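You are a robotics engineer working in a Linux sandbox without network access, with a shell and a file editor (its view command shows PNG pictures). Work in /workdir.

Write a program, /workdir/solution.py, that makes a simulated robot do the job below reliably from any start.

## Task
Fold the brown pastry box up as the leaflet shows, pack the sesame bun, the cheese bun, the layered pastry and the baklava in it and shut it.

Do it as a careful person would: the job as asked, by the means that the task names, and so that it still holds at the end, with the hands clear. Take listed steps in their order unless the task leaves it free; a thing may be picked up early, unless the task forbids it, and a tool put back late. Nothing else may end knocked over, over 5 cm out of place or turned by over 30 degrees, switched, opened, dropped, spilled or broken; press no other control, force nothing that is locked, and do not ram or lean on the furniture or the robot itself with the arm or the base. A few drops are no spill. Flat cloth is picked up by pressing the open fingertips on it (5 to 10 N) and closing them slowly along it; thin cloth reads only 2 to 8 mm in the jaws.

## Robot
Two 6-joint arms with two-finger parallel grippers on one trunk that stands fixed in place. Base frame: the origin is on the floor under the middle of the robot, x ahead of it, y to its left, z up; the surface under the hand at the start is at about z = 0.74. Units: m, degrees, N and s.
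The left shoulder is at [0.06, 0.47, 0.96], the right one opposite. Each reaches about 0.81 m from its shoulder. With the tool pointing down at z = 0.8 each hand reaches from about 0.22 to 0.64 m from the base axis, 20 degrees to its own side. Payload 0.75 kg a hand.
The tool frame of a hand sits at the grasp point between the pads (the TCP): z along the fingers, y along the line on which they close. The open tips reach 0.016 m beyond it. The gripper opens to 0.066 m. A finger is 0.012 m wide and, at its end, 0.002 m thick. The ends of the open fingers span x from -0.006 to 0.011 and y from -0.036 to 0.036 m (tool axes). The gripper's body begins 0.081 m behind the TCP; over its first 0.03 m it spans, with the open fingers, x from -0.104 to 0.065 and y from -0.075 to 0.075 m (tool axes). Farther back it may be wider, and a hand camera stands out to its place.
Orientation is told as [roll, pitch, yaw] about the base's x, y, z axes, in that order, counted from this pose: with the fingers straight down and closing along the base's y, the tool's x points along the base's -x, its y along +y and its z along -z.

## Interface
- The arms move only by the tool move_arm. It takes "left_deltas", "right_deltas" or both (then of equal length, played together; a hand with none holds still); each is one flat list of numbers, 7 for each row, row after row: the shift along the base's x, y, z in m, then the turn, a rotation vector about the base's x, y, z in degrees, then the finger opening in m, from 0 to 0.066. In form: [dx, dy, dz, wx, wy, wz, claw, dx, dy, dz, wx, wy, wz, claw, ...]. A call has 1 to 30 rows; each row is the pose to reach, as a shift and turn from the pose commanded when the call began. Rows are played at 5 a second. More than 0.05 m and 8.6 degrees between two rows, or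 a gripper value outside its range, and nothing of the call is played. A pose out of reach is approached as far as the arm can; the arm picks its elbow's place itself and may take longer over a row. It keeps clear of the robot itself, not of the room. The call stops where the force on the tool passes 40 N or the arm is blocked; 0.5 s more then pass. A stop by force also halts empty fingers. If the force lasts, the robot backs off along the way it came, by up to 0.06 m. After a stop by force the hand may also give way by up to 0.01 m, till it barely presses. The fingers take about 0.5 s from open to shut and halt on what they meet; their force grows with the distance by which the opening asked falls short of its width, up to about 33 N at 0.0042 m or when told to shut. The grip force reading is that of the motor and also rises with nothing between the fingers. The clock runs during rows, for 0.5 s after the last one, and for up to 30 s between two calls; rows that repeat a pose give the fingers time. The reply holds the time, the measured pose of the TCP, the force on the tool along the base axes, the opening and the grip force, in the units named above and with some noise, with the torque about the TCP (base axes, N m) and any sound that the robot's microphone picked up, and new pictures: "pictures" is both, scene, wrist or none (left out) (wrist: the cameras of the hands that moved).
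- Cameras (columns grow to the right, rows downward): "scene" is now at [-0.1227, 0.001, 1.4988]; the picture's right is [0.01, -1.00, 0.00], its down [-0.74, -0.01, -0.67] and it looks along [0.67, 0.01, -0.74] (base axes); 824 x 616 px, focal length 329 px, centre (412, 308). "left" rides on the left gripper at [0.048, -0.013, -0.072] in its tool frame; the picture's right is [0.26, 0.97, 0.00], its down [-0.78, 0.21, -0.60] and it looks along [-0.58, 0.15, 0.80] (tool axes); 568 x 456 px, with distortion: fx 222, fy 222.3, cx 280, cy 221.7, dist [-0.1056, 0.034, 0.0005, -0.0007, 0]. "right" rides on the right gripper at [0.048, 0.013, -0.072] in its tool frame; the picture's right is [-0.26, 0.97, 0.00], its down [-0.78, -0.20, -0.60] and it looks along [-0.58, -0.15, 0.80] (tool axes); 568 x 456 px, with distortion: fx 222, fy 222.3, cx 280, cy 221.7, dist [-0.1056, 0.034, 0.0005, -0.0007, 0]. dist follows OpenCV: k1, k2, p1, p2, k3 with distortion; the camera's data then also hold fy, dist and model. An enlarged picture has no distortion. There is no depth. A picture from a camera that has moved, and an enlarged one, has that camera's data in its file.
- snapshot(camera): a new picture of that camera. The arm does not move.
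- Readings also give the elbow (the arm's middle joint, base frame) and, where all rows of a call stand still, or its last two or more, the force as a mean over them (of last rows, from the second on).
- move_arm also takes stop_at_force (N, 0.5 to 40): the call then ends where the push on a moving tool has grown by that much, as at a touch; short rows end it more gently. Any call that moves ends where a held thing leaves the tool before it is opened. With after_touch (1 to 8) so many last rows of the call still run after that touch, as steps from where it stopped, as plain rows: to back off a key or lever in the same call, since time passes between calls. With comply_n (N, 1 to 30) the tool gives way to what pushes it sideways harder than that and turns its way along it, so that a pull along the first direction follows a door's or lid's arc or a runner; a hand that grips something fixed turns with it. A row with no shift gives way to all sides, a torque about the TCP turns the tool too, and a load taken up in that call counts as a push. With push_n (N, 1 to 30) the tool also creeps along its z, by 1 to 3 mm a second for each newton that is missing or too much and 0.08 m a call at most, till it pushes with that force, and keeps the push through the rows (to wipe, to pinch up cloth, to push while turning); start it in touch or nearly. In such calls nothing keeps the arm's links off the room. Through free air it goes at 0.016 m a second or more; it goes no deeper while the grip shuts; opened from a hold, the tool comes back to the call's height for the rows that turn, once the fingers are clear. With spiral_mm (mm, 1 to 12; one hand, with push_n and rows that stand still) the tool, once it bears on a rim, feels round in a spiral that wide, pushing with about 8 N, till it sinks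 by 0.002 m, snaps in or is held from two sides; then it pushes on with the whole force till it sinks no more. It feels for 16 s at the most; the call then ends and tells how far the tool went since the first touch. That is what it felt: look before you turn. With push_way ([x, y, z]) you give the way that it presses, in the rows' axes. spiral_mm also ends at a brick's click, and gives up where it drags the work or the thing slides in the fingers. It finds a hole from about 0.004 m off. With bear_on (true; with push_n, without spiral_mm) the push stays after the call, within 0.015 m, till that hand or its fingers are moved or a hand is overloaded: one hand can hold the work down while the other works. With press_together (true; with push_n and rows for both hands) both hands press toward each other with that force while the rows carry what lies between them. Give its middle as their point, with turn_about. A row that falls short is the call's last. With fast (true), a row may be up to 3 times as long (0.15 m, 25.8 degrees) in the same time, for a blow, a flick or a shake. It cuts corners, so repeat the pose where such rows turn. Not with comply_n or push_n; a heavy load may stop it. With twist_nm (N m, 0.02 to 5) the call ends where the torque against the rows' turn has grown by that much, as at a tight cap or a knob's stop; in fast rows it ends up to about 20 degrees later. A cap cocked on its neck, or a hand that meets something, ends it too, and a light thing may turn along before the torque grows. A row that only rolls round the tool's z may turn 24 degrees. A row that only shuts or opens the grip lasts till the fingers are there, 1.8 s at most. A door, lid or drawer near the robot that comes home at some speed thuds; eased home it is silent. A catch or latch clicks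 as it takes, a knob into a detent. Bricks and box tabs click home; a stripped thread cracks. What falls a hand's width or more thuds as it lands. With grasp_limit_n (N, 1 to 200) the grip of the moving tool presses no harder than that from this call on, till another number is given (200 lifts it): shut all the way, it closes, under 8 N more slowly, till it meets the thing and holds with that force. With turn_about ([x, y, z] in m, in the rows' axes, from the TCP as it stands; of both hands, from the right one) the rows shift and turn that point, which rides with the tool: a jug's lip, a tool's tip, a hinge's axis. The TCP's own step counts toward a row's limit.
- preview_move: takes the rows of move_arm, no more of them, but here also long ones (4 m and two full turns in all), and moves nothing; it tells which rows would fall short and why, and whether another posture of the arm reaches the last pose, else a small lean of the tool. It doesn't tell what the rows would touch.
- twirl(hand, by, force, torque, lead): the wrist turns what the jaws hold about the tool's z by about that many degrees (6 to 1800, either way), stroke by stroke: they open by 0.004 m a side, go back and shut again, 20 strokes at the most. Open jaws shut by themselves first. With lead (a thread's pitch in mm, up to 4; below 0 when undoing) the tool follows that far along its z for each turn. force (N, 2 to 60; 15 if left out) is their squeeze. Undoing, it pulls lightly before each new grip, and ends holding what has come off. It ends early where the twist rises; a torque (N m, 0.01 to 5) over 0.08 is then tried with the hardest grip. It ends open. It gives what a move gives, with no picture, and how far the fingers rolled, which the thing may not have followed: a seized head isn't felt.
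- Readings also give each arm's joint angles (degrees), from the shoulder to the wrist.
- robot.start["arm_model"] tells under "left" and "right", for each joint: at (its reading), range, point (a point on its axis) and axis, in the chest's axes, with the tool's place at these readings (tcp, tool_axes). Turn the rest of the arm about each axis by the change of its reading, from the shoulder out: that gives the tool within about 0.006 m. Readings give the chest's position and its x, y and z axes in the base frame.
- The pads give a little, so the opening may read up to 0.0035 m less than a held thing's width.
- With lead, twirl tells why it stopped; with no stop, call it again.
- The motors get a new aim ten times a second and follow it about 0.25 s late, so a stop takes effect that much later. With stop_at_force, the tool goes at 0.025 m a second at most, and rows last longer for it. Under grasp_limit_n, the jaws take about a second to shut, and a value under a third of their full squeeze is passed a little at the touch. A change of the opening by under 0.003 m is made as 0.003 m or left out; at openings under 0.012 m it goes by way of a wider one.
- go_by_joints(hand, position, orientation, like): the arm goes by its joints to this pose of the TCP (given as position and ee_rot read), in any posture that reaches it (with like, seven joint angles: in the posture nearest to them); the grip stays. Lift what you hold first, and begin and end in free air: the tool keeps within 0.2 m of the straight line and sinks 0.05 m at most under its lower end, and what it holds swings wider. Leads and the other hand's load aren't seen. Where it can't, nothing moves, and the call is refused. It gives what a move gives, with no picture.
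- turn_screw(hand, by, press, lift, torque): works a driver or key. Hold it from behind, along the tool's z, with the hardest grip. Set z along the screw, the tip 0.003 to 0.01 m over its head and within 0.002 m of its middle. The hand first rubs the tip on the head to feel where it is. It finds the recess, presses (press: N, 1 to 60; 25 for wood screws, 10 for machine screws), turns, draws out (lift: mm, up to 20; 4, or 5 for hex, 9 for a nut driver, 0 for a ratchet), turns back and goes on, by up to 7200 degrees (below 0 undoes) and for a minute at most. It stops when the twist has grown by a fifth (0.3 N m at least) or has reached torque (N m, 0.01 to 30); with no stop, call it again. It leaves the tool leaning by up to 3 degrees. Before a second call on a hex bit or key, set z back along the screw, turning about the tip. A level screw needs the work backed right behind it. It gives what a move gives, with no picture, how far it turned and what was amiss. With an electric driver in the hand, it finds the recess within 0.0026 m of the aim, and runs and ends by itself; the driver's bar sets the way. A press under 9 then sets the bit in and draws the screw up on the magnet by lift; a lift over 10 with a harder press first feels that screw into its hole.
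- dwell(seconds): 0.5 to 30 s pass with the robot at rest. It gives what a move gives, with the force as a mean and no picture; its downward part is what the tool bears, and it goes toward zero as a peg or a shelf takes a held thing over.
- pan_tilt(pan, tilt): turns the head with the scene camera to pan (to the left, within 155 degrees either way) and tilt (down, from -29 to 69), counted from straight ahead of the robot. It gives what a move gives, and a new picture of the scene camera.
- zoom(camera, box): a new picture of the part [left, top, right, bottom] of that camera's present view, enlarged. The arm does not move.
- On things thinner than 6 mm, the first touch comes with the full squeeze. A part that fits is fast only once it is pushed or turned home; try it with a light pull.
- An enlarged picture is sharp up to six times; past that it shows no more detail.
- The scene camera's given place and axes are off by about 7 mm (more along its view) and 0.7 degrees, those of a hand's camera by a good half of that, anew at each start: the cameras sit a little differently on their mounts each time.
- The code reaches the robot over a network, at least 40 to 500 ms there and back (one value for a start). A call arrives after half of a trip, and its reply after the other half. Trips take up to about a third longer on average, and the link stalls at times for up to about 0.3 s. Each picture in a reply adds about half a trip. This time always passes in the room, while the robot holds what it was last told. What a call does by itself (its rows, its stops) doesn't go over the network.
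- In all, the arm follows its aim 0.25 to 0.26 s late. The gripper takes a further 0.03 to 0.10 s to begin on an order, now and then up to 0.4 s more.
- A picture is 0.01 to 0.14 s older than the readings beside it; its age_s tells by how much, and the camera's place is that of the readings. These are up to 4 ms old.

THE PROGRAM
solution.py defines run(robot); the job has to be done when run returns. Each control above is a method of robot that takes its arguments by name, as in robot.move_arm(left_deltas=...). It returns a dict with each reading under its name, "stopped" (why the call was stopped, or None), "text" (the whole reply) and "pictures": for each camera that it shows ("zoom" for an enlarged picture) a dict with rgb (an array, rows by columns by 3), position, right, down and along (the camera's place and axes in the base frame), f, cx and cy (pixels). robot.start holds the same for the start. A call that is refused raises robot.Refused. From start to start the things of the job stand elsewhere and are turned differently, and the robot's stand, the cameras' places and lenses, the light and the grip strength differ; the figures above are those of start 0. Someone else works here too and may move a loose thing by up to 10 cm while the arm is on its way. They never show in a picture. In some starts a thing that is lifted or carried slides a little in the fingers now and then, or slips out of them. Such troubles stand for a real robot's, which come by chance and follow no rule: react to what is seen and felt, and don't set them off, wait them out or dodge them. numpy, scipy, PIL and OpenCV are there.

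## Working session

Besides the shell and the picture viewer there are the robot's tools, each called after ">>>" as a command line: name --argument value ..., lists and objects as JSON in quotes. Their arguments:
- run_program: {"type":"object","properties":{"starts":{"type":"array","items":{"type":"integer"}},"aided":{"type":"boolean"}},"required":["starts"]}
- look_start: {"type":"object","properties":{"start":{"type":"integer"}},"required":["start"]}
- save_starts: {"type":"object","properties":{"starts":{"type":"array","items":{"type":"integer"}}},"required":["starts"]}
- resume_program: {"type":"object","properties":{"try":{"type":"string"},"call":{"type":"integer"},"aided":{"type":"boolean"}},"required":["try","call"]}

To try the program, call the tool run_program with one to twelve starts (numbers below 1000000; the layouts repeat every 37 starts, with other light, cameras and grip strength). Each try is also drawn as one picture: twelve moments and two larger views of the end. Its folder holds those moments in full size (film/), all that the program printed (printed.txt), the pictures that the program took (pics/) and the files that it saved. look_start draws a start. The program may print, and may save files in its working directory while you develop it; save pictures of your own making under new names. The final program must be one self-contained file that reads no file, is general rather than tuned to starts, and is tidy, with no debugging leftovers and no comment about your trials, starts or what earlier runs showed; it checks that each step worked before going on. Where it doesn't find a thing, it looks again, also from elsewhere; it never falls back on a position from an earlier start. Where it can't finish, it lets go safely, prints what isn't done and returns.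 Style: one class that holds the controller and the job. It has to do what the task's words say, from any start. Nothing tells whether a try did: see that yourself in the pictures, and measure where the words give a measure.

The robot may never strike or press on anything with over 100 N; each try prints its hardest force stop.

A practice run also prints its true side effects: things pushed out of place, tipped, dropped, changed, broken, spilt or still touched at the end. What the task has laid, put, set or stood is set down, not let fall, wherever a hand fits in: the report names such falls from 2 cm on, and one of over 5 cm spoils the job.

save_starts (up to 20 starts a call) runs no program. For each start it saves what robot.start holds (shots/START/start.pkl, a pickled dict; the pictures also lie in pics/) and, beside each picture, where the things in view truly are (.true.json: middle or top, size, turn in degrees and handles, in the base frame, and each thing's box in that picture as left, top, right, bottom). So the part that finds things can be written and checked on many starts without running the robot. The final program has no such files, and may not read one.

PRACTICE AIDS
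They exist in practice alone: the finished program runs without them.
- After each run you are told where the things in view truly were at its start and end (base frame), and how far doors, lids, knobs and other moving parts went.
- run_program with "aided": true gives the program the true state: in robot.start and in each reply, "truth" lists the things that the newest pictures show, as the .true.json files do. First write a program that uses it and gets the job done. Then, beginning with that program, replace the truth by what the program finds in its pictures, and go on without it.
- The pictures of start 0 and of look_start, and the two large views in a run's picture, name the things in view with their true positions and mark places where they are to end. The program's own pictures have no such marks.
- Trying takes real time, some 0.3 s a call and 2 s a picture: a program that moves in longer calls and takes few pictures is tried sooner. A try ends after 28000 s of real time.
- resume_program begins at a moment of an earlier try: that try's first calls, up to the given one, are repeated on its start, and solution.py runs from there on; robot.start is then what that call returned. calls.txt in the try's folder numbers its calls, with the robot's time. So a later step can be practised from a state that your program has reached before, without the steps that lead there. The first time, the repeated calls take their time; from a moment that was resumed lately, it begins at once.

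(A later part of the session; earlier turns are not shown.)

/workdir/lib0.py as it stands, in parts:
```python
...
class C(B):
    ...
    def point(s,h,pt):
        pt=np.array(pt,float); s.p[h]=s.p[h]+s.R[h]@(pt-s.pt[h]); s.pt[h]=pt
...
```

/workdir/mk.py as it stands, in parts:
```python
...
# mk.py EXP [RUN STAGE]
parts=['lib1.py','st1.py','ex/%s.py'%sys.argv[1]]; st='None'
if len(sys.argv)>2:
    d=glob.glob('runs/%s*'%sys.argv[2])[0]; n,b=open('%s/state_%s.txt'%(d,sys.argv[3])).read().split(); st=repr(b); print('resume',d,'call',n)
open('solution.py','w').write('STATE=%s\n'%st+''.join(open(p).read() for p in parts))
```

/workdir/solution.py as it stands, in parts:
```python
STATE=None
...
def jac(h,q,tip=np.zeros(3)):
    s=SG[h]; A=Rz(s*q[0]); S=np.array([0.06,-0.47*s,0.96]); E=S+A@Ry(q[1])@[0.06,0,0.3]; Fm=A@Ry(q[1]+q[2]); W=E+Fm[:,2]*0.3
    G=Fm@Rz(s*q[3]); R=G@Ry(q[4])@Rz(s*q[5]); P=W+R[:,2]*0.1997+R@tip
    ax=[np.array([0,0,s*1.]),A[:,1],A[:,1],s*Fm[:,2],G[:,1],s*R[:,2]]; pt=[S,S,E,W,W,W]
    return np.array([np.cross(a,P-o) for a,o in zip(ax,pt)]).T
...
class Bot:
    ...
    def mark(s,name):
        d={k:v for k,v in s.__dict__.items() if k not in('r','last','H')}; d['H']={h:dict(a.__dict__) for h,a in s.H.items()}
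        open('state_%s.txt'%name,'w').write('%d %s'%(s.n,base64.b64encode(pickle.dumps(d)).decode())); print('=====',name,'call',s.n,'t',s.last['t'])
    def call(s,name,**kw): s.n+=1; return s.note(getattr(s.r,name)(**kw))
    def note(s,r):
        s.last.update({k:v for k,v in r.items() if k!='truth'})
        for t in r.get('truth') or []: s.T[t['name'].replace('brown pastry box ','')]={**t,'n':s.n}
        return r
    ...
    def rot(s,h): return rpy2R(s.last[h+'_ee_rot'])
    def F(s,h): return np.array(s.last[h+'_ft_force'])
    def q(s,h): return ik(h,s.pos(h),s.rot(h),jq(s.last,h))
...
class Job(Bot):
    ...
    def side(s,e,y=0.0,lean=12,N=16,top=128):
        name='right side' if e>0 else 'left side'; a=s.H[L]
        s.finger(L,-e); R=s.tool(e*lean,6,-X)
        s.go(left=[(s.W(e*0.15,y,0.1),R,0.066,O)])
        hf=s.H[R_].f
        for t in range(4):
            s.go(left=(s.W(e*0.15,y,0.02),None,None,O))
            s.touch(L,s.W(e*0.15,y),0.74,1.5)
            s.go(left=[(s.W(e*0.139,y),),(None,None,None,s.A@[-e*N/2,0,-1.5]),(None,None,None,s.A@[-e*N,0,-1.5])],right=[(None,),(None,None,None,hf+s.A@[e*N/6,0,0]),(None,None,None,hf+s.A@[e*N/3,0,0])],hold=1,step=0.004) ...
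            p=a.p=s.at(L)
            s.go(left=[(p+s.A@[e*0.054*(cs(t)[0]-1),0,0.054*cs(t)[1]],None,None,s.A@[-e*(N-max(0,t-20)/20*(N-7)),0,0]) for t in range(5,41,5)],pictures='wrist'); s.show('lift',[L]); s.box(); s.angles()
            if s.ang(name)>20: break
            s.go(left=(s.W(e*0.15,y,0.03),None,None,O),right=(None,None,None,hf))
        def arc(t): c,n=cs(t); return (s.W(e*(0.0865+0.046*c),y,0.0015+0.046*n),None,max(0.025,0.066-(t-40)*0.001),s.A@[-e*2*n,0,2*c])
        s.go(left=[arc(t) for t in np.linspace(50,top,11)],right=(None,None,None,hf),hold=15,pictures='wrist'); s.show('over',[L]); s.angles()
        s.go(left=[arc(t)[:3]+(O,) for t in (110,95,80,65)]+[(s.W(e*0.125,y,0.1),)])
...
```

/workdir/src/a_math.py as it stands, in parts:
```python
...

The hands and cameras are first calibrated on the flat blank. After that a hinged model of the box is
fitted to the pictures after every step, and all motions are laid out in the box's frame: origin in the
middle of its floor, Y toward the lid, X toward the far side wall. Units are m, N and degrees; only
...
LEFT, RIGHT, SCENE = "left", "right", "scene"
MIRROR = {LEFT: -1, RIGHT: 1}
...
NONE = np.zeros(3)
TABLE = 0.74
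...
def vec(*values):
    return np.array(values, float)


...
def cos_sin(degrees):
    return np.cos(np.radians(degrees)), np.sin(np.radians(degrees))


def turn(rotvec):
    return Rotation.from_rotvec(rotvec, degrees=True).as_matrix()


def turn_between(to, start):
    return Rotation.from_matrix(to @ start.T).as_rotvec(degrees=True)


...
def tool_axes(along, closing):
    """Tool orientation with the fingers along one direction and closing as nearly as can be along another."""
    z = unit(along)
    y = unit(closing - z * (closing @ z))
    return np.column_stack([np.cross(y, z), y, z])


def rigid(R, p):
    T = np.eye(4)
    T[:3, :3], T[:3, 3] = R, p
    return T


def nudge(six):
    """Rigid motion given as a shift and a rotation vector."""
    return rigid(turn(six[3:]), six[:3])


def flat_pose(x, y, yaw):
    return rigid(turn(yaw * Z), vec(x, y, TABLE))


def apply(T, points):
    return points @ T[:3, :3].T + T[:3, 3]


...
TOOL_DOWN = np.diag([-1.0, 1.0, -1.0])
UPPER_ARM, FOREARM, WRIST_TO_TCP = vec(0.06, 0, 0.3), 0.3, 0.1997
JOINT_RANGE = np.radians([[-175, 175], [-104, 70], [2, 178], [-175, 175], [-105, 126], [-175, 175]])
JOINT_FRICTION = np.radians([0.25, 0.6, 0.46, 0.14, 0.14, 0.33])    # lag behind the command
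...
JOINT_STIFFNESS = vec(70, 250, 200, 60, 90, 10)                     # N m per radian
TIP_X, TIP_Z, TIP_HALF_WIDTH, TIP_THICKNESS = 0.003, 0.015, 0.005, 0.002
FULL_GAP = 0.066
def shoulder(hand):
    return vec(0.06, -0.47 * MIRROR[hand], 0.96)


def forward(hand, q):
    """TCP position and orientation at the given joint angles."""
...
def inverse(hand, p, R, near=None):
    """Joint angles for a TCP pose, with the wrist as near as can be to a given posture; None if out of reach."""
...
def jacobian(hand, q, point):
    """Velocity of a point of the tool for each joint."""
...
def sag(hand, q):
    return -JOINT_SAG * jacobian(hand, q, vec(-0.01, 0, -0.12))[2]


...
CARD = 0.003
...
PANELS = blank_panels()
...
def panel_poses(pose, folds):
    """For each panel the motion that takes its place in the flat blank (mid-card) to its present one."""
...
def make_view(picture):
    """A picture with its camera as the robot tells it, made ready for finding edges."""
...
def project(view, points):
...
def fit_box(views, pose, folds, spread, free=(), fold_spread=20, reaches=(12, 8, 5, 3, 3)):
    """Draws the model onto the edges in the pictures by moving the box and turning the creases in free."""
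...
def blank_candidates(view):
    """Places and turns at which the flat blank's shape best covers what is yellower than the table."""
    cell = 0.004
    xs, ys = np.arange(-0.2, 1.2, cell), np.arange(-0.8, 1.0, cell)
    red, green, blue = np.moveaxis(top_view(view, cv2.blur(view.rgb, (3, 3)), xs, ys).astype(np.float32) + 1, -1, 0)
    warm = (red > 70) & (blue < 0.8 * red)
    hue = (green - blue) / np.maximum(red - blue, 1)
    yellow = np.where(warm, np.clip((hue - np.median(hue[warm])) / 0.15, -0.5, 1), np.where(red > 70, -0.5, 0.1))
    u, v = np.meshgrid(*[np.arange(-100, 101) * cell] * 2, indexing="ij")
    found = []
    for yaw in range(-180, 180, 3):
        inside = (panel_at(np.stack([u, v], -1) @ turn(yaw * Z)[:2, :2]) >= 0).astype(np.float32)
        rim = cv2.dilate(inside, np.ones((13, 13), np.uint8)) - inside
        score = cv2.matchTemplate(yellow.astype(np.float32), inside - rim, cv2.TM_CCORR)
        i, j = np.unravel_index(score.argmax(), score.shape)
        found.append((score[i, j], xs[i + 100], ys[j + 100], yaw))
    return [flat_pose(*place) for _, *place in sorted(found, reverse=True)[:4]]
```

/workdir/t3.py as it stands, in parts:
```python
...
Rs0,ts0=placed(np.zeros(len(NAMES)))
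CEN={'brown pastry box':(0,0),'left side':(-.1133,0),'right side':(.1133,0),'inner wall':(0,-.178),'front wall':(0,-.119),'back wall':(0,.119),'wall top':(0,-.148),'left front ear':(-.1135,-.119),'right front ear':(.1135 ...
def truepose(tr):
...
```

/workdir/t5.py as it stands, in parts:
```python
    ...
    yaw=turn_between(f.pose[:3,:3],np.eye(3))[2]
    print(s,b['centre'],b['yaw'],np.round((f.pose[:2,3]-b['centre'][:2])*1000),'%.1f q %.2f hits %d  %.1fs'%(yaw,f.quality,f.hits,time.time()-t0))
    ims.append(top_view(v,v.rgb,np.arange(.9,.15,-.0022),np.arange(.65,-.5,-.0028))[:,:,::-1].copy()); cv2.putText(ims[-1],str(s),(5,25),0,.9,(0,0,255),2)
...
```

View /workdir/m.png

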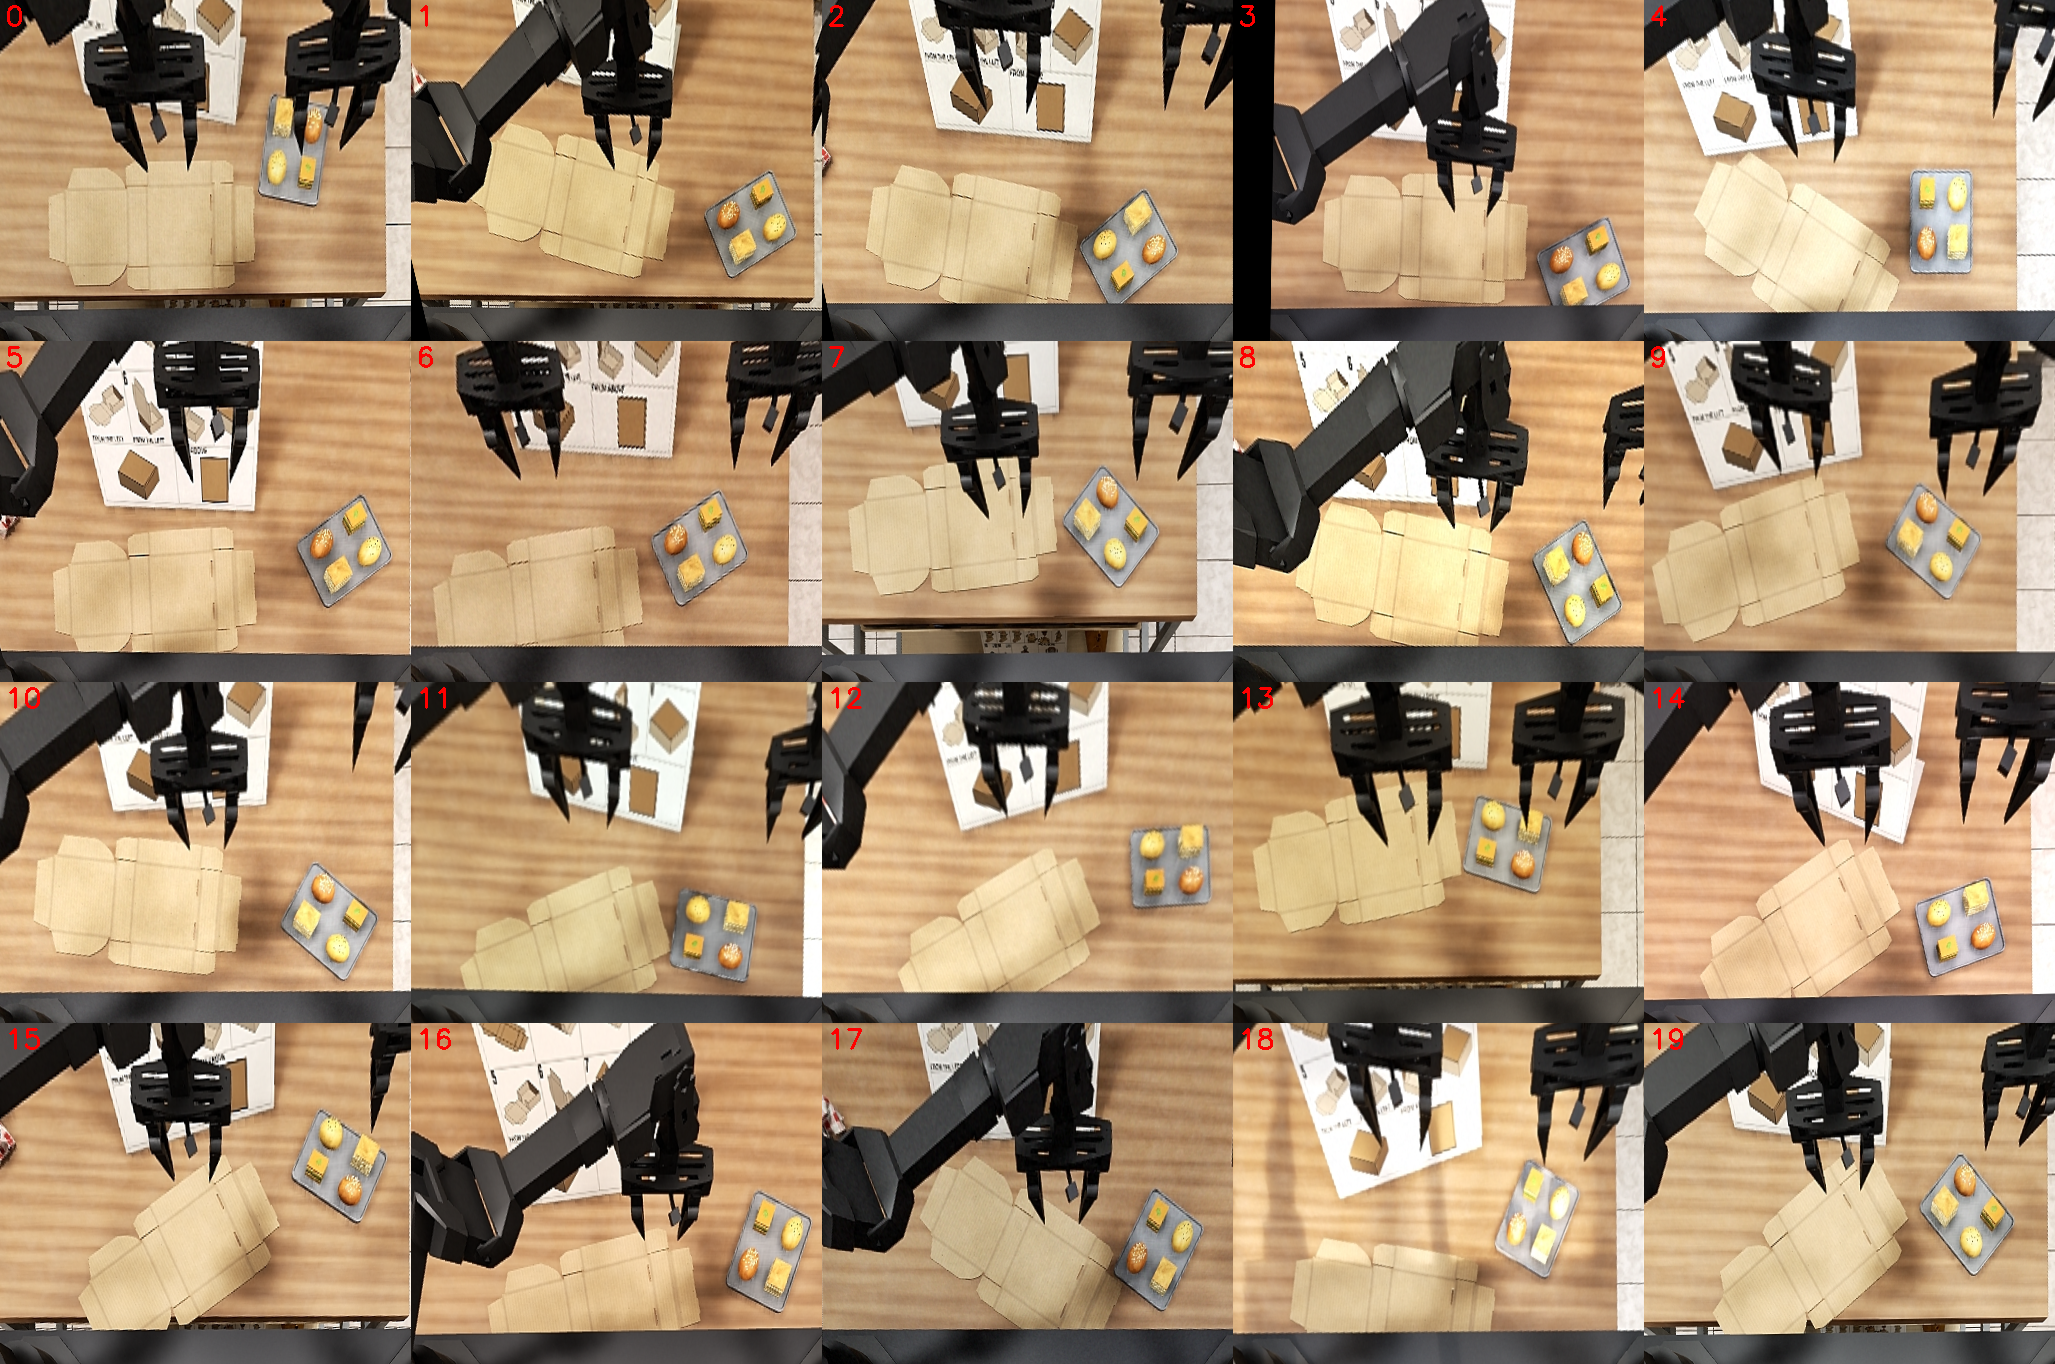

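```bash
cd /workdir; sed -i 's/for yaw in range(-180, 180, 3):/for yaw in range(-90, 91, 3):/' src/a_math.py
cat > src/b_ctrl.py <<'E'


class Setback(Exception):
    """A step did not go as planned."""


class PastryBoxJob:
    """Drives both arms in calibrated coordinates and does the job."""

    def __init__(self, robot):
        self.robot = robot
        self.reading = dict(robot.start)
        self.head = robot.start["pictures"][SCENE]
        self.joint_offset = {hand: np.zeros(6) for hand in MIRROR}
        self.mount = {camera: np.zeros(6) for camera in (LEFT, RIGHT, SCENE)}
        self.box, self.folds = None, np.zeros(PANEL_COUNT)
        self.hands = {hand: SimpleNamespace(finger=0, lag=np.zeros(6), trim=NONE) for hand in MIRROR}
        for hand, state in self.hands.items():
            self.take_up(hand)
            q = self.joints(hand)
            state.sent = forward(hand, q - sag(hand, q))[0], TOOL_DOWN

    # ------------------------------------------------------------ motion

    def call(self, control, **arguments):
        try:
            reply = getattr(self.robot, control)(**arguments)
        except self.robot.Refused as refusal:
            raise Setback(f"{control} was refused: {refusal}") from None
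        self.reading.update(reply)
        return reply

    def told_pose(self, hand):
        R = Rotation.from_euler("xyz", self.reading[hand + "_ee_rot"], degrees=True).as_matrix() @ TOOL_DOWN
        return np.array(self.reading[hand + "_position"]), R

    def joints(self, hand):
        coarse = np.radians(self.reading[hand + "_joint angles"])[[0, 1, 3, 4, 5, 6]]
        q = inverse(hand, *self.told_pose(hand), coarse)
        return coarse if q is None else q

    def gap(self, hand):
        return self.reading[hand + "_grip_width"]

    def tip_in_tool(self, hand, gap):
        """The steered point: the end of one finger's inner face, or midway between the two."""
        return vec(TIP_X, self.hands[hand].finger * gap / 2, TIP_Z)

    def tip(self, hand):
        p, R = forward(hand, self.joints(hand) + self.joint_offset[hand])
        return p + R @ self.tip_in_tool(hand, self.gap(hand))

    def miss(self, hand):
        """How far the tip is from where it was sent."""
        return self.tip(hand) - self.hands[hand].p

    def steer_finger(self, hand, finger):
        state = self.hands[hand]
        state.p = state.p + state.R[:, 1] * (finger - state.finger) * state.gap / 2
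        state.finger = finger

    def take_up(self, hand):
        """Goes on from where the hand is, which the robot also takes as commanded after a stop."""
        state = self.hands[hand]
        state.p, state.R = self.tip(hand), forward(hand, self.joints(hand) + self.joint_offset[hand])[1]
        state.gap, state.push, state.trim, state.sent = self.gap(hand), NONE, NONE, self.told_pose(hand)

    def posture(self, hand, p, R, gap, near):
        """Joint readings that put the tip at p, None if the arm has none."""
        q = inverse(hand, p - R @ self.tip_in_tool(hand, gap), R, near + self.joint_offset[hand])
        if q is None:
            return None
        q = q - self.joint_offset[hand]
        return q if ((q > JOINT_RANGE[:, 0]) & (q < JOINT_RANGE[:, 1])).all() else None

    def spread_out(self, paths, step, twist):
        """Fills the paths in with small steps, the same number for each hand."""
        keys = ("p", "R", "gap", "push")
        rows = {hand: [{key: getattr(self.hands[hand], key) for key in keys}] for hand in paths}
        for k in range(max(map(len, paths.values()))):
            legs = {hand: (rows[hand][-1], {**rows[hand][-1], **path[min(k, len(path) - 1)]})
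                    for hand, path in paths.items()}
            count = max(max(np.linalg.norm(b["p"] - a["p"]) / step, np.linalg.norm(turn_between(b["R"], a["R"])) / twist)
                        for a, b in legs.values())
            count = max(1, int(np.ceil(count - 1e-6)))
            for hand, (a, b) in legs.items():
                for share in np.arange(1, count + 1) / count:
                    row = {key: a[key] * (1 - share) + b[key] * share for key in ("p", "gap", "push")}
                    rows[hand].append({**row, "R": turn(turn_between(b["R"], a["R"]) * share) @ a["R"]})
        return {hand: path[1:] for hand, path in rows.items()}

    def commands(self, hand, rows):
        """Poses to command so that the soft joints reach the rows and press with the rows' push."""
        state, out = self.hands[hand], []
        last, lag = self.posture(hand, state.p + state.trim, state.R, state.gap, self.joints(hand)), state.lag
        last = self.joints(hand) if last is None else last
        for row in rows:
            q = self.posture(hand, row["p"] + state.trim, row["R"], row["gap"], last)
            if q is None or row["p"][2] < TABLE - 0.006:
                raise Setback(f"the {hand} hand cannot go to {np.round(row['p'], 3)}")
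            lag, last = np.clip(lag + (q - last) / np.radians(0.25), -1, 1), q
            give = jacobian(hand, q, self.tip_in_tool(hand, row["gap"])).T @ row["push"] / JOINT_STIFFNESS
            out.append((*forward(hand, q - sag(hand, q) + JOINT_FRICTION * lag + give), row["gap"]))
        return out, lag

    def move(self, paths, step=0.03, twist=7, hold=0, pictures=None, **options):
        """Moves the hands along lists of waypoints, each with any of p, R, gap and push, and stays hold rows."""
        paths = {hand: [path] if isinstance(path, dict) else path for hand, path in paths.items()}
        rows = {hand: path + path[-1:] * hold for hand, path in self.spread_out(paths, step, twist).items()}
        planned = {hand: self.commands(hand, path) for hand, path in rows.items()}
        played = {hand: [(*self.hands[hand].sent, 0)] for hand in rows}
        for goals in zip(*(poses for poses, _ in planned.values())):
            legs = {hand: (played[hand][-1], goal) for hand, goal in zip(rows, goals)}
            count = 1 + int(max(max(np.linalg.norm(b[0] - a[0]) / 0.048, np.linalg.norm(turn_between(b[1], a[1])) / 8.3)
                                for a, b in legs.values()))
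            for hand, (a, b) in legs.items():
                played[hand] += [(a[0] + (b[0] - a[0]) * share, turn(turn_between(b[1], a[1]) * share) @ a[1], b[2])
                                 for share in np.arange(1, count + 1) / count]
        total = len(next(iter(played.values())))
        for first in range(1, total, 30):
            deltas = {}
            for hand, poses in played.items():
                p0, R0 = self.hands[hand].sent
                deltas[hand + "_deltas"] = [float(x) for p, R, gap in poses[first:first + 30]
                                            for x in (*(p - p0), *turn_between(R, R0), np.clip(gap, 0, FULL_GAP))]
            if pictures and first + 30 >= total:
                options["pictures"] = pictures
            reply = self.call("move_arm", **deltas, **options)
            if reply["stopped"] or "short" in reply["text"]:
                for hand in rows:
                    self.take_up(hand)
                raise Setback(f"the arm was stopped: {reply['stopped']}")
            for hand, poses in played.items():
                self.hands[hand].sent = poses[first:first + 30][-1][:2]
        for hand, path in rows.items():
            vars(self.hands[hand]).update(path[-1], lag=planned[hand][1])
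        return reply

    def settle(self, hand):
        """In free air: takes out what the tip is still off."""
        self.hands[hand].trim = np.clip(self.hands[hand].trim - self.miss(hand), -0.006, 0.006)

    def raised(self, hand, height):
        p = self.hands[hand].p
        return vec(p[0], p[1], max(p[2], TABLE + height))

    def lift(self, *hands, height=0.1):
        for hand in hands:
            self.hands[hand].trim = NONE
        self.move({hand: [dict(push=NONE), dict(p=self.raised(hand, height))] for hand in hands})

    def park(self, *hands):
        for hand in hands:
            self.steer_finger(hand, 0)
            self.hands[hand].trim = NONE
        self.move({hand: [dict(push=NONE), dict(p=self.raised(hand, 0.16)),
                          dict(p=vec(0.33, -0.42 * MIRROR[hand], 0.98), R=self.leaning(0, 0, 45 * -MIRROR[hand] + 45 * (hand == RIGHT) * 2, False))]
                   for hand in hands}, step=0.045, twist=8)

    # ------------------------------------------------------------ the box's frame

    def at(self, x, y, z=0.0):
        return apply(self.box, vec(x, y, z))

    def way(self, x, y, z=0.0):
        return self.box[:3, :3] @ vec(x, y, z)

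    def in_box(self, p):
        return (p - self.box[:3, 3]) @ self.box[:3, :3]

    def leaning(self, to_x, to_y, facing, in_box=True):
        """Tool orientation with the wrist leaning toward X and Y and the hand's camera facing a bearing."""
        c, s = cos_sin(facing)
        R = tool_axes(-vec(*np.tan(np.radians([to_x, to_y])), 1), vec(-s, c, 0))
        return self.box[:3, :3] @ R if in_box else R

    def tip_clearance(self, hand, R):
        """How far the lowest corner of the fingertip lies below the steered point."""
        finger = self.hands[hand].finger
        thickness = abs(R[2, 1]) if finger == 0 else max(0, -finger * R[2, 1])
        return abs(R[2, 0]) * TIP_HALF_WIDTH + thickness * TIP_THICKNESS

    # ------------------------------------------------------------ seeing

    def camera_pose(self, view, joint_offset, mount):
        pose = view.told @ nudge(mount)
        if view.camera == SCENE:
            return pose
        true, told = (rigid(*forward(view.camera, view.q + offset)[::-1]) for offset in (joint_offset, 0))
        return true @ np.linalg.inv(told) @ pose

    def view(self, camera, picture):
        view = make_view(picture)
        view.camera, view.q = camera, None if camera == SCENE else self.joints(camera)
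        view.pose = self.camera_pose(view, self.joint_offset.get(camera), self.mount[camera])
        return view

    def hand_view(self, hand):
        return self.view(hand, self.call("snapshot", camera=hand)["pictures"][hand])

    def scene_view(self, points):
        """An enlarged picture of the head camera that shows all the points."""
        head = self.view(SCENE, self.head)
        pixels, size = project(head, points), np.array(head.rgb.shape[1::-1])
        half = np.minimum(((pixels.max(0) - pixels.min(0)) / size).max() / 2 * size + 12, size / 2)
        middle = np.clip((pixels.max(0) + pixels.min(0)) / 2, half, size - half)
        window = [int(x) for x in (*(middle - half), *(middle + half))]
        return self.view(SCENE, self.call("zoom", camera=SCENE, box=window)["pictures"]["zoom"])

    def box_view(self):
        poses = panel_poses(self.box, self.folds)
        return self.scene_view(np.vstack([apply(T, np.c_[panel[3], np.zeros(len(panel[3]))])
                                          for T, panel in zip(poses, PANELS)]))

    def find_blank(self):
        """Finds the flat blank anywhere on the table and returns a close view of it with the fit."""
        view = self.view(SCENE, self.call("snapshot", camera=SCENE)["pictures"][SCENE])
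        spread = (0.01, 0.01, 0.01, 0.5, 0.5, 3)
        fits = [fit_box([view], pose, self.folds, spread, reaches=(6, 4, 3, 3)) for pose in blank_candidates(view)]
        self.box = max(fits, key=lambda fit: fit.hits).pose
        view = self.box_view()
        fit = fit_box([view], self.box, self.folds, (0.02, 0.02, 0.02, 2, 2, 3))
        if fit.quality < 0.5:
            raise Setback("the flat box is not in sight")
        self.box = flat_pose(*fit.pose[:2, 3], turn_between(fit.pose[:3, :3], np.eye(3))[2])
        return view, fit

    def look(self, free=(), hands=(), scene=True, **options):
        """Brings the box's place and the creases in free up to date."""
        views = [self.box_view()] * scene + [self.hand_view(hand) for hand in hands]
        fit = fit_box(views, self.box, self.folds, (0.01, 0.01, 1e-4, 0.01, 0.01, 3), free,
                      **{"reaches": (20, 12, 8, 5, 3, 3), **options})
        self.box, self.folds = flat_pose(*fit.pose[:2, 3], turn_between(fit.pose[:3, :3], np.eye(3))[2]), fit.folds
        return fit

    # ------------------------------------------------------------ calibration

    def calibrate(self):
        """Finds the joints' offsets and the cameras' places from pictures of the blank in several postures."""
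        postures = {LEFT: [(0, 0, 90), (-25, 0, 45), (20, 0, 0), (0, 30, -30), (0, 0, -90), (0, -20, 10)],
                    RIGHT: [(-10, -25, 90), (0, -5, 80), (-30, -10, 55), (-20, -35, 35), (15, -20, 5), (-5, -30, -25)]}
        shots = [self.measure_shot(*self.find_blank())]
        for hand, over in ((LEFT, -0.03), (RIGHT, -0.13)):
            for to_x, to_y, facing in postures[hand]:
                R, p = self.leaning(to_x, to_y, facing, False), self.at(0, over, 0.13)
                p[0] = np.clip(p[0], 0.33, 0.46)
                while np.linalg.norm(p - R[:, 2] * (WRIST_TO_TCP + TIP_Z) - shoulder(hand)) > 0.575:
                    p[1] -= 0.01 * MIRROR[hand]
                reply = self.move({hand: dict(p=p, R=R, gap=FULL_GAP)}, step=0.045, twist=8, hold=2, pictures="wrist")
                view = self.view(hand, reply["pictures"][hand])
                fit = self.fit_loosely(view, self.tip(hand))
                if fit.quality > 0.7 and fit.hits > 60:
                    shots.append(self.measure_shot(view, fit))
                    self.solve_calibration(shots)
            self.park(hand)

    def fit_loosely(self, view, tip):
        """Fits the blank to a picture of a hand whose pose may be some degrees off."""
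        best = None
        for tilt in [NONE] + [sign * 3 * axis for axis in (X, Y, Z) for sign in (1, -1)]:
            start = rigid(turn(tilt), tip - turn(tilt) @ tip) @ self.box
            fit = fit_box([view], start, self.folds, (0.02, 0.02, 0.02, 6, 6, 6), reaches=(20, 14, 10, 7, 5, 3, 3))
            if best is None or fit.hits > best.hits:
                best = fit
            if best.quality > 0.9:
                break
        return best

    @staticmethod
    def measure_shot(view, fit):
        """The blank's pose before the camera, with weights that allow for what the model leaves out."""
        lever = np.radians(np.cross(np.eye(3), fit.pose[:3, 3] - view.pose[:3, 3]).T)
        carry = np.block([[np.eye(3), lever], [np.zeros((3, 3)), np.eye(3)]])
        covariance = fit.covariance + carry @ np.diag([0.0004] * 3 + [0.1 * (view.camera != SCENE)] * 3) ** 2 @ carry.T
        return SimpleNamespace(view=view, seen=fit.pose, then=view.pose, weights=np.linalg.inv(np.linalg.cholesky(covariance)))

    def solve_calibration(self, shots):
        joint_spread = np.radians([0.6, 0.8, 0.8, 2.2, 2.2, 2.2])
        hand_spread, scene_spread = [0.003] * 3 + [0.35] * 3, [0.006, 0.006, 0.01, 0.6, 0.6, 0.6]
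        spread = np.r_[joint_spread, joint_spread, hand_spread, hand_spread, scene_spread]

        def unpack(x):
            parts = (x[:30] * spread).reshape(5, 6)
            return (dict(zip((LEFT, RIGHT), parts)), dict(zip((LEFT, RIGHT, SCENE), parts[2:])),
                    self.box @ nudge(vec(x[30] / 100, x[31] / 100, 0, 0, 0, x[32])))

        def misfit(x):
            offsets, mounts, box = unpack(x)
            out = [x[:30]]
            for shot in shots:
                camera = shot.view.camera
                seen = shot.then @ np.linalg.inv(self.camera_pose(shot.view, offsets.get(camera), mounts[camera])) @ box
                out.append(shot.weights @ np.r_[seen[:3, 3] - shot.seen[:3, 3], turn_between(seen[:3, :3], shot.seen[:3, :3])])
            return np.concatenate(out)

        solution = least_squares(misfit, np.zeros(33), loss="soft_l1", f_scale=2)
        self.joint_offset, self.mount, self.box = unpack(solution.x)
        for hand, state in self.hands.items():
            sent = state.sent
            self.take_up(hand)
            state.sent = sent
        return solution
E
python3 - <<'E'
s=open('/workdir/src/b_ctrl.py').read()
s=s.replace("""                          dict(p=vec(0.33, -0.42 * MIRROR[hand], 0.98), R=self.leaning(0, 0, 45 * -MIRROR[hand] + 45 * (hand == RIGHT) * 2, False))]""","""                          dict(p=vec(0.33, -0.42 * MIRROR[hand], 0.98), R=self.leaning(0, 0, 45, False))]""")
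open('/workdir/src/b_ctrl.py','w').write(s)
E
cat > src/dev.py <<'E'


# ======================= DEV ONLY
import pickle, base64, builtins, sys, traceback, time
np.set_printoptions(precision=1,suppress=True,linewidth=220)
def print(*a):
    with open('log.txt','a') as f: builtins.print(*a,file=f)
TN={'front wall':FRONT,'wall top':TOP,'inner wall':INNER,'back wall':BACK,'lid':LID,'lid flap':FLAP,'right side':7,'left side':8,'right lid wing':9,'left lid wing':10,'right front ear':11,'right back ear':12,'left front ear':13,'left back ear':14}
SN=['B','fw','top','in','bw','lid','flap','S+','S-','W+','W-','E+f','E+b','E-f','E-b']
class Dev(PastryBoxJob):
    def __init__(s,robot):
        s.n=0; s.T={}; s.quiet=False
        if STATE:
            d=pickle.loads(base64.b64decode(STATE)); s.__dict__.update(d); s.robot=robot; s.reading={**s.reading,**robot.start}
        else: super().__init__(robot)
        s.note(robot.start)
    def mark(s,name):
        d={k:v for k,v in s.__dict__.items() if k not in('robot',)}
        d['reading']={k:v for k,v in s.reading.items() if k not in('pictures','truth')}; d['head']={**s.head,'rgb':np.zeros_like(s.head['rgb'])[:,:,:3]}
        import zlib
        open('state_%s.txt'%name,'w').write('%d %s'%(s.n,base64.b64encode(zlib.compress(pickle.dumps(d))).decode())); print('=====',name,'call',s.n,'t',s.reading['t'])
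    def note(s,r):
        for t in r.get('truth') or []: s.T[t['name'].replace('brown pastry box ','')]={**t,'n':s.n}
    def call(s,control,**kw):
        s.n+=1; r=super().call(control,**kw); s.note(r)
        snd=[l for l in r['text'].split('\n') if 'sound' in l.lower() or 'click' in l.lower()]
        if snd: print('SOUND',snd)
        if r.get('stopped') or 'short' in r['text']: print('STOPPED',r.get('stopped'),[l for l in r['text'].split('\n') if 'short' in l])
        return r
    def move(s,paths,**kw):
        try: return super().move(paths,**kw)
        finally:
            fr=sys._getframe(1)
            if not s.quiet and s.box is not None and fr.f_code.co_name not in('park','lift','calibrate'): s.show('%s:%d'%(fr.f_code.co_name,fr.f_lineno),paths)
    def show(s,tag,hs=MIRROR):
        for h in hs:
            A=s.box[:3,:3]; print(f'[{s.n}]',tag,h[0],'B',s.in_box(s.tip(h))*1000,'err',s.miss(h)@A*1000,'F',np.array(s.reading[h+'_ft_force'])@A,'g %.1f'%(s.gap(h)*1000),'q',np.round(np.degrees(s.joints(h))).astype(int))
    def truth(s,tag='',fit=None):
        b=s.T.get('brown pastry box',{}); yaw=turn_between(s.box[:3,:3],np.eye(3))[2]
        print('  >',tag,'[%d]'%s.n,'true',b.get('centre'),b.get('yaw'),'tilt',b.get('tilt'),'est-true',(s.box[:2,3]-b['centre'][:2])*1000 if b else s.box[:2,3]*1000,'%.1f'%yaw,'q %.2f'%fit.quality if fit else '',
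          ' '.join('%s=%.0f%s/%.0f'%(SN[i],s.T[k]['now'],'' if s.T[k]['n']>=s.n-2 else '?',s.folds[i]) for k,i in TN.items() if k in s.T and (abs(s.T[k]['now'])>0.9 or abs(s.folds[i])>.9)))
    def true_fold(s,i): return s.T[[k for k in TN if TN[k]==i][0]]['now']
    def cheat(s):
        for k,i in TN.items():
            if k in s.T: s.folds[i]=s.T[k]['now']
    def look(s,*a,**kw):
        fit=super().look(*a,**kw); s.truth('look:'+sys._getframe(1).f_code.co_name,fit); return fit
    def peek(s,tag=''):
        v=s.box_view(); s.cheat()
        fit=fit_box([v],s.box,s.folds,(0.02,0.02,1e-4,.01,.01,5),reaches=(30,20,12,8,5,3,3))
        s.box=flat_pose(*fit.pose[:2,3],turn_between(fit.pose[:3,:3],np.eye(3))[2]); s.truth(tag,fit)
    def measure_shot(s,view,fit):
        print('shot',view.camera,'q %.2f hits %d'%(fit.quality,fit.hits),None if view.q is None else np.round(np.degrees(view.q))); return PastryBoxJob.measure_shot(view,fit)
    def solve_calibration(s,shots):
        s.sol=None; r=super().solve_calibration(shots); s.sol=(r.cost,np.sqrt(np.diag(np.linalg.inv(r.jac.T@r.jac))),np.linalg.norm(r.fun[30:].reshape(-1,6),axis=1)); return r
    def calibrate(s):
        super().calibrate(); print('cal cost %.1f'%s.sol[0],s.sol[2])
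        for h in MIRROR: print(h,np.degrees(s.joint_offset[h]),s.mount[h]*[1e3,1e3,1e3,1,1,1])
        print('scene',s.mount[SCENE]*[1e3,1e3,1e3,1,1,1]); s.truth('cal')
def run(robot):
    b=Dev(robot)
    try: experiment(b)
    except Exception: print(traceback.format_exc())
E
sed -i 's/d=pickle.loads(base64.b64decode(STATE))/import zlib; d=pickle.loads(zlib.decompress(base64.b64decode(STATE)))/' src/dev.py
cat > mk2.py <<'E'
import sys,glob
# mk2.py EXP [RUN STAGE]
parts=sorted(glob.glob('src/[a-z]_*.py'))+['src/dev.py','ex/%s.py'%sys.argv[1]]; st='None'
if len(sys.argv)>2:
    d=glob.glob('runs/%s*'%sys.argv[2])[0]; n,b=open('%s/state_%s.txt'%(d,sys.argv[3])).read().split(); st=repr(b); print('resume',d,'call',n)
open('solution.py','w').write(''.join(open(p).read() for p in parts)+'STATE=%s\n'%st)
E
cat > src/c_job.py <<'E'

    # ------------------------------------------------------------ holding and dragging

    def press_down(self, hand, x, y, R, force, height=CARD):
        """Sets the shut fingertips on the card and leaves them pressing."""
        self.steer_finger(hand, 0)
        spot = self.at(x, y, height + self.tip_clearance(hand, R))
        self.move({hand: [dict(p=vec(*spot[:2], max(self.hands[hand].p[2], TABLE + 0.1)), R=R, gap=0.0),
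                          dict(p=spot + 0.012 * Z)]}, step=0.04, hold=1)
        self.settle(hand)
        self.move({hand: [dict(p=spot), dict(push=-force / 2 * Z), dict(push=-force * Z)]}, step=0.005, hold=1)
E
cat > ex/c1.py <<'E'
def experiment(b):
    b.park(LEFT,RIGHT); b.calibrate(); b.mark('cal'); b.look()
    for h,x,y,lx,ly,fa in ((LEFT,0,0.05,0,0,90),(LEFT,0.05,-0.03,10,20,90),(RIGHT,0,-0.17,-10,-35,80)):
        R=b.leaning(lx,ly,fa)
        b.press_down(h,x,y,R,5); print('clear',b.tip_clearance(h,R))
        b.move({h:dict(push=-25*Z)},hold=2)
        v=b.hand_view(h); f=fit_box([v],b.box,b.folds,(.01,.01,.01,2,2,2)); E=b.box@np.linalg.inv(f.pose); t=b.tip(h)
        print('loaded: tip err',(apply(E,t)-t)*1000,turn_between(E[:3,:3],np.eye(3)),f.quality,f.hits)
        b.park(h)
    b.look()
E
python3 mk2.py c1; python3 -c "import solution"; grep -n "pictures" start0/*.txt 2>/dev/null | head -3
```

```text
(no output)
```

>>> run_program --starts '[0,9,18]' --aided true

```text
start 0: the program ran to its end; ended at 76 s after 34 calls; force stops 0; side effects: none; picture: runs/020_start0/film.png
truly, at the start (base frame, m): brown pastry box middle [0.399, 0.134, 0.741], turned 0.0 degrees; sesame bun middle [0.601, -0.232, 0.759], turned 80.0 degrees; brown pastry box inside top [0.399, 0.135, 0.743], turned 0.0 degrees; cheese bun middle [0.514, -0.133, 0.759], turned 80.0 degrees; layered pastry middle [0.616, -0.151, 0.757], turned 80.0 degrees; baklava middle [0.499, -0.214, 0.756], turned 80.0 degrees; brown pastry box left side middle [0.286, 0.133, 0.741], turned to 0.0 degrees (shut 90.0, open 0.0); brown pastry box inner wall middle [0.401, -0.044, 0.741], turned to -0.0 degrees (shut 90.0, open 0.0); brown pastry box left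 front ear middle [0.287, 0.015, 0.741], turned to -0.0 degrees (shut 90.0, open 0.0); brown pastry box wall top middle [0.401, -0.014, 0.741], turned to -0.0 degrees (shut 90.0, open 0.0); brown pastry box front wall middle [0.4, 0.015, 0.741], turned to -0.0 degrees (shut 90.0, open 0.0); brown pastry box left back ear middle [0.286, 0.25, 0.741], turned to 0.0 degrees (shut 90.0, open 0.0); pastry pan middle [0.558, -0.183, 0.744], turned 80.0 degrees; brown pastry box back wall middle [0.399, 0.252, 0.741], turned to -0.0 degrees (shut 90.0, open 0.0); brown pastry box right front ear middle [0.513, 0.017, 0.741], turned to -0.0 degrees (shut 90.0, open 0.0); brown pastry box right side middle [0.513, 0.135, 0.741], turned to 0.0 degrees (shut 90.0, open 0.0)
truly, at the end (base frame, m): brown pastry box middle [0.402, 0.135, 0.742], turned 1.0 degrees; sesame bun middle [0.601, -0.232, 0.759], turned 80.0 degrees; brown pastry box inside top [0.402, 0.137, 0.743], turned 1.0 degrees; cheese bun middle [0.514, -0.133, 0.759], turned 80.0 degrees; layered pastry middle [0.616, -0.151, 0.757], turned 80.0 degrees; baklava middle [0.499, -0.214, 0.756], turned 80.0 degrees; brown pastry box left lid wing middle [0.296, 0.368, 0.742], turned to 0.0 degrees (shut 90.0, open 0.0); brown pastry box lid flap middle [0.397, 0.474, 0.741], turned to -0.0 degrees (shut 90.0, open 0.0); brown pastry box lid middle [0.399, 0.366, 0.741], turned to 0.0 degrees (shut 90.0, open 0.0); brown pastry box left back ear middle [0.287, 0.251, 0.742], turned to 0.0 degrees (shut 90.0, open 0.0); brown pastry box right lid wing middle [0.502, 0.371, 0.742], turned to 0.0 degrees (shut 90.0, open 0.0); brown pastry box back wall middle [0.4, 0.253, 0.742], turned to -0.0 degrees (shut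 90.0, open 0.0); brown pastry box right back ear middle [0.513, 0.254, 0.742], turned to 0.0 degrees (shut 90.0, open 0.0); brown pastry box left side middle [0.289, 0.133, 0.742], turned to 0.0 degrees (shut 90.0, open 0.0); pastry pan middle [0.558, -0.183, 0.744], turned 80.0 degrees; brown pastry box right side middle [0.515, 0.136, 0.742], turned to 0.0 degrees (shut 90.0, open 0.0)
truly, parts that move: brown pastry box left side turns from 90 (shut) to 0 (open) degrees: 0 at the start, 0 to 0 on the way, 0 at the end; brown pastry box inner wall turns from 90 (shut) to 0 (open) degrees: -0 at the start, -0 to 0.1 on the way, 0.1 at the end; brown pastry box left front ear turns from 90 (shut) to 0 (open) degrees: -0 at the start, -0 to -0 on the way, 0 at the end; brown pastry box wall top turns from 90 (shut) to 0 (open) degrees: -0 at the start, -0.1 to -0 on the way, -0.1 at the end; brown pastry box front wall turns from 90 (shut) to 0 (open) degrees: -0 at the start, -0 to -0 on the way, -0 at the end; brown pastry box left back ear turns from 90 (shut) to 0 (open) degrees: 0 at the start, 0 to 0 on the way, 0 at the end; brown pastry box back wall turns from 90 (shut) to 0 (open) degrees: -0 at the start, -0 to -0 on the way, -0 at the end; brown pastry box right front ear turns from 90 (shut) to 0 (open) degrees: -0 at the start, -0 to -0 on the way, 0 at the end

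start 9: the program ran to its end; ended at 77 s after 28 calls; force stops 0; side effects: none; picture: runs/020_start9/film.png
truly, at the start (base frame, m): brown pastry box middle [0.442, 0.266, 0.741], turned 16.0 degrees; sesame bun middle [0.525, -0.134, 0.759], turned 146.0 degrees; brown pastry box inside top [0.441, 0.268, 0.743], turned 16.0 degrees; cheese bun middle [0.399, -0.174, 0.759], turned 146.0 degrees; layered pastry middle [0.458, -0.088, 0.757], turned 146.0 degrees; baklava middle [0.466, -0.22, 0.756], turned 146.0 degrees; brown pastry box left front ear middle [0.365, 0.123, 0.741], turned to -0.0 degrees (shut 90.0, open 0.0); brown pastry box front wall middle [0.474, 0.153, 0.741], turned to -0.0 degrees (shut 90.0, open 0.0); brown pastry box wall top middle [0.482, 0.124, 0.741], turned to -0.0 degrees (shut 90.0, open 0.0); brown pastry box left side middle [0.333, 0.236, 0.741], turned to 0.0 degrees (shut 90.0, open 0.0); brown pastry box inner wall middle [0.49, 0.096, 0.741], turned to -0.0 degrees (shut 90.0, open 0.0); pastry pan middle [0.462, -0.154, 0.744], turned 146.0 degrees; brown pastry box right front ear middle [0.583, 0.184, 0.741], turned to -0.0 degrees (shut 90.0, open 0.0); brown pastry box right side middle [0.551, 0.297, 0.741], turned to 0.0 degrees (shut 90.0, open 0.0); brown pastry box left back ear middle [0.301, 0.349, 0.741], turned to 0.0 degrees (shut 90.0, open 0.0); brown pastry box back wall middle [0.41, 0.38, 0.741], turned to -0.0 degrees (shut 90.0, open 0.0)
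truly, at the end (base frame, m): brown pastry box middle [0.443, 0.266, 0.742], turned 16.0 degrees; sesame bun middle [0.525, -0.134, 0.759], turned 146.0 degrees; brown pastry box inside top [0.442, 0.268, 0.743], turned 16.0 degrees; cheese bun middle [0.399, -0.174, 0.759], turned 146.0 degrees; layered pastry middle [0.458, -0.088, 0.757], turned 146.0 degrees; baklava middle [0.466, -0.22, 0.756], turned 146.0 degrees; brown pastry box left lid wing middle [0.28, 0.464, 0.742], turned to 0.0 degrees (shut 90.0, open 0.0); brown pastry box left back ear middle [0.302, 0.348, 0.742], turned to 0.0 degrees (shut 90.0, open 0.0); brown pastry box lid middle [0.38, 0.488, 0.741], turned to 0.0 degrees (shut 90.0, open 0.0); brown pastry box back wall middle [0.41, 0.38, 0.741], turned to -0.0 degrees (shut 90.0, open 0.0); brown pastry box lid flap middle [0.35, 0.593, 0.741], turned to 0.0 degrees (shut 90.0, open 0.0); brown pastry box right lid wing middle [0.478, 0.52, 0.742], turned to 0.0 degrees (shut 90.0, open 0.0); brown pastry box left side middle [0.334, 0.235, 0.742], turned to 0.0 degrees (shut 90.0, open 0.0); brown pastry box right back ear middle [0.519, 0.41, 0.742], turned to 0.0 degrees (shut 90.0, open 0.0); brown pastry box right side middle [0.552, 0.297, 0.742], turned to 0.0 degrees (shut 90.0, open 0.0); pastry pan middle [0.462, -0.154, 0.744], turned 146.0 degrees
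truly, parts that move: brown pastry box left front ear turns from 90 (shut) to 0 (open) degrees: -0 at the start, -0 to -0 on the way, 0 at the end; brown pastry box front wall turns from 90 (shut) to 0 (open) degrees: -0 at the start, -0 to -0 on the way, 0 at the end; brown pastry box wall top turns from 90 (shut) to 0 (open) degrees: -0 at the start, -0 to -0 on the way, -0 at the end; brown pastry box left side turns from 90 (shut) to 0 (open) degrees: 0 at the start, 0 to 0 on the way, 0 at the end; brown pastry box inner wall turns from 90 (shut) to 0 (open) degrees: -0 at the start, -0 to -0 on the way, -0 at the end; brown pastry box right front ear turns from 90 (shut) to 0 (open) degrees: -0 at the start, -0 to -0 on the way, 0 at the end; brown pastry box right side turns from 90 (shut) to 0 (open) degrees: 0 at the start, 0 to 0 on the way, 0 at the end; brown pastry box left back ear turns from 90 (shut) to 0 (open) degrees: 0 at the start, 0 to 0 on the way, 0 at the end

start 18: the program ran to its end; ended at 5 s after 3 calls; force stops 0; side effects: none; picture: runs/020_start18/film.png
truly, at the start (base frame, m): brown pastry box middle [0.267, 0.122, 0.741], turned -8.0 degrees; sesame bun middle [0.444, -0.15, 0.759], turned -117.0 degrees; brown pastry box inside top [0.267, 0.124, 0.743], turned -8.0 degrees; cheese bun middle [0.499, -0.27, 0.759], turned -117.0 degrees; layered pastry middle [0.407, -0.224, 0.757], turned -117.0 degrees; baklava middle [0.536, -0.197, 0.756], turned -117.0 degrees; brown pastry box right side middle [0.379, 0.106, 0.741], turned to -0.0 degrees (shut 90.0, open 0.0); brown pastry box right front ear middle [0.362, -0.011, 0.741], turned to -0.0 degrees (shut 90.0, open 0.0); brown pastry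 box right back ear middle [0.396, 0.222, 0.741], turned to 0.0 degrees (shut 90.0, open 0.0); brown pastry box front wall middle [0.25, 0.005, 0.741], turned to -0.0 degrees (shut 90.0, open 0.0); brown pastry box back wall middle [0.284, 0.239, 0.741], turned to -0.0 degrees (shut 90.0, open 0.0); brown pastry box inner wall middle [0.241, -0.054, 0.741], turned to -0.0 degrees (shut 90.0, open 0.0); brown pastry box wall top middle [0.245, -0.025, 0.741], turned to -0.0 degrees (shut 90.0, open 0.0); pastry pan middle [0.472, -0.21, 0.744], turned -117.0 degrees; brown pastry box left side middle [0.155, 0.138, 0.741], turned to -0.0 degrees (shut 90.0, open 0.0); brown pastry box left back ear middle [0.172, 0.255, 0.741], turned to 0.0 degrees (shut 90.0, open 0.0)
truly, at the end (base frame, m): brown pastry box middle [0.267, 0.122, 0.741], turned -8.0 degrees; sesame bun middle [0.444, -0.15, 0.759], turned -117.0 degrees; brown pastry box inside top [0.267, 0.124, 0.743], turned -8.0 degrees; cheese bun middle [0.499, -0.27, 0.759], turned -117.0 degrees; layered pastry middle [0.407, -0.224, 0.757], turned -117.0 degrees; baklava middle [0.536, -0.197, 0.756], turned -117.0 degrees; brown pastry box lid flap middle [0.316, 0.458, 0.741], turned to 0.0 degrees (shut 90.0, open 0.0); brown pastry box lid middle [0.3, 0.351, 0.741], turned to 0.0 degrees (shut 90.0, open 0.0); brown pastry box right lid wing middle [0.402, 0.339, 0.741], turned to 0.0 degrees (shut 90.0, open 0.0); brown pastry box left lid wing middle [0.199, 0.369, 0.741], turned to 0.0 degrees (shut 90.0, open 0.0); brown pastry box back wall middle [0.284, 0.239, 0.741], turned to -0.0 degrees (shut 90.0, open 0.0); brown pastry box right back ear middle [0.396, 0.222, 0.741], turned to 0.0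 degrees (shut 90.0, open 0.0); brown pastry box left back ear middle [0.172, 0.255, 0.741], turned to 0.0 degrees (shut 90.0, open 0.0); pastry pan middle [0.472, -0.21, 0.744], turned -117.0 degrees; brown pastry box right side middle [0.379, 0.106, 0.741], turned to -0.0 degrees (shut 90.0, open 0.0); brown pastry box left side middle [0.155, 0.138, 0.741], turned to -0.0 degrees (shut 90.0, open 0.0)
truly, parts that move: brown pastry box right side turns from 90 (shut) to 0 (open) degrees: -0 at the start, -0 to -0 on the way, -0 at the end; brown pastry box right front ear turns from 90 (shut) to 0 (open) degrees: -0 at the start, -0 to -0 on the way, -0 at the end; brown pastry box right back ear turns from 90 (shut) to 0 (open) degrees: 0 at the start, 0 to 0 on the way, 0 at the end; brown pastry box front wall turns from 90 (shut) to 0 (open) degrees: -0 at the start, -0 to -0 on the way, -0 at the end; brown pastry box back wall turns from 90 (shut) to 0 (open) degrees: -0 at the start, -0 to -0 on the way, -0 at the end; brown pastry box inner wall turns from 90 (shut) to 0 (open) degrees: -0 at the start, -0 to -0 on the way, -0 at the end; brown pastry box wall top turns from 90 (shut) to 0 (open) degrees: -0 at the start, -0 to -0 on the way, -0 at the end; brown pastry box left side turns from 90 (shut) to 0 (open) degrees: -0 at the start, -0 to -0 on the way, -0 at the end
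```

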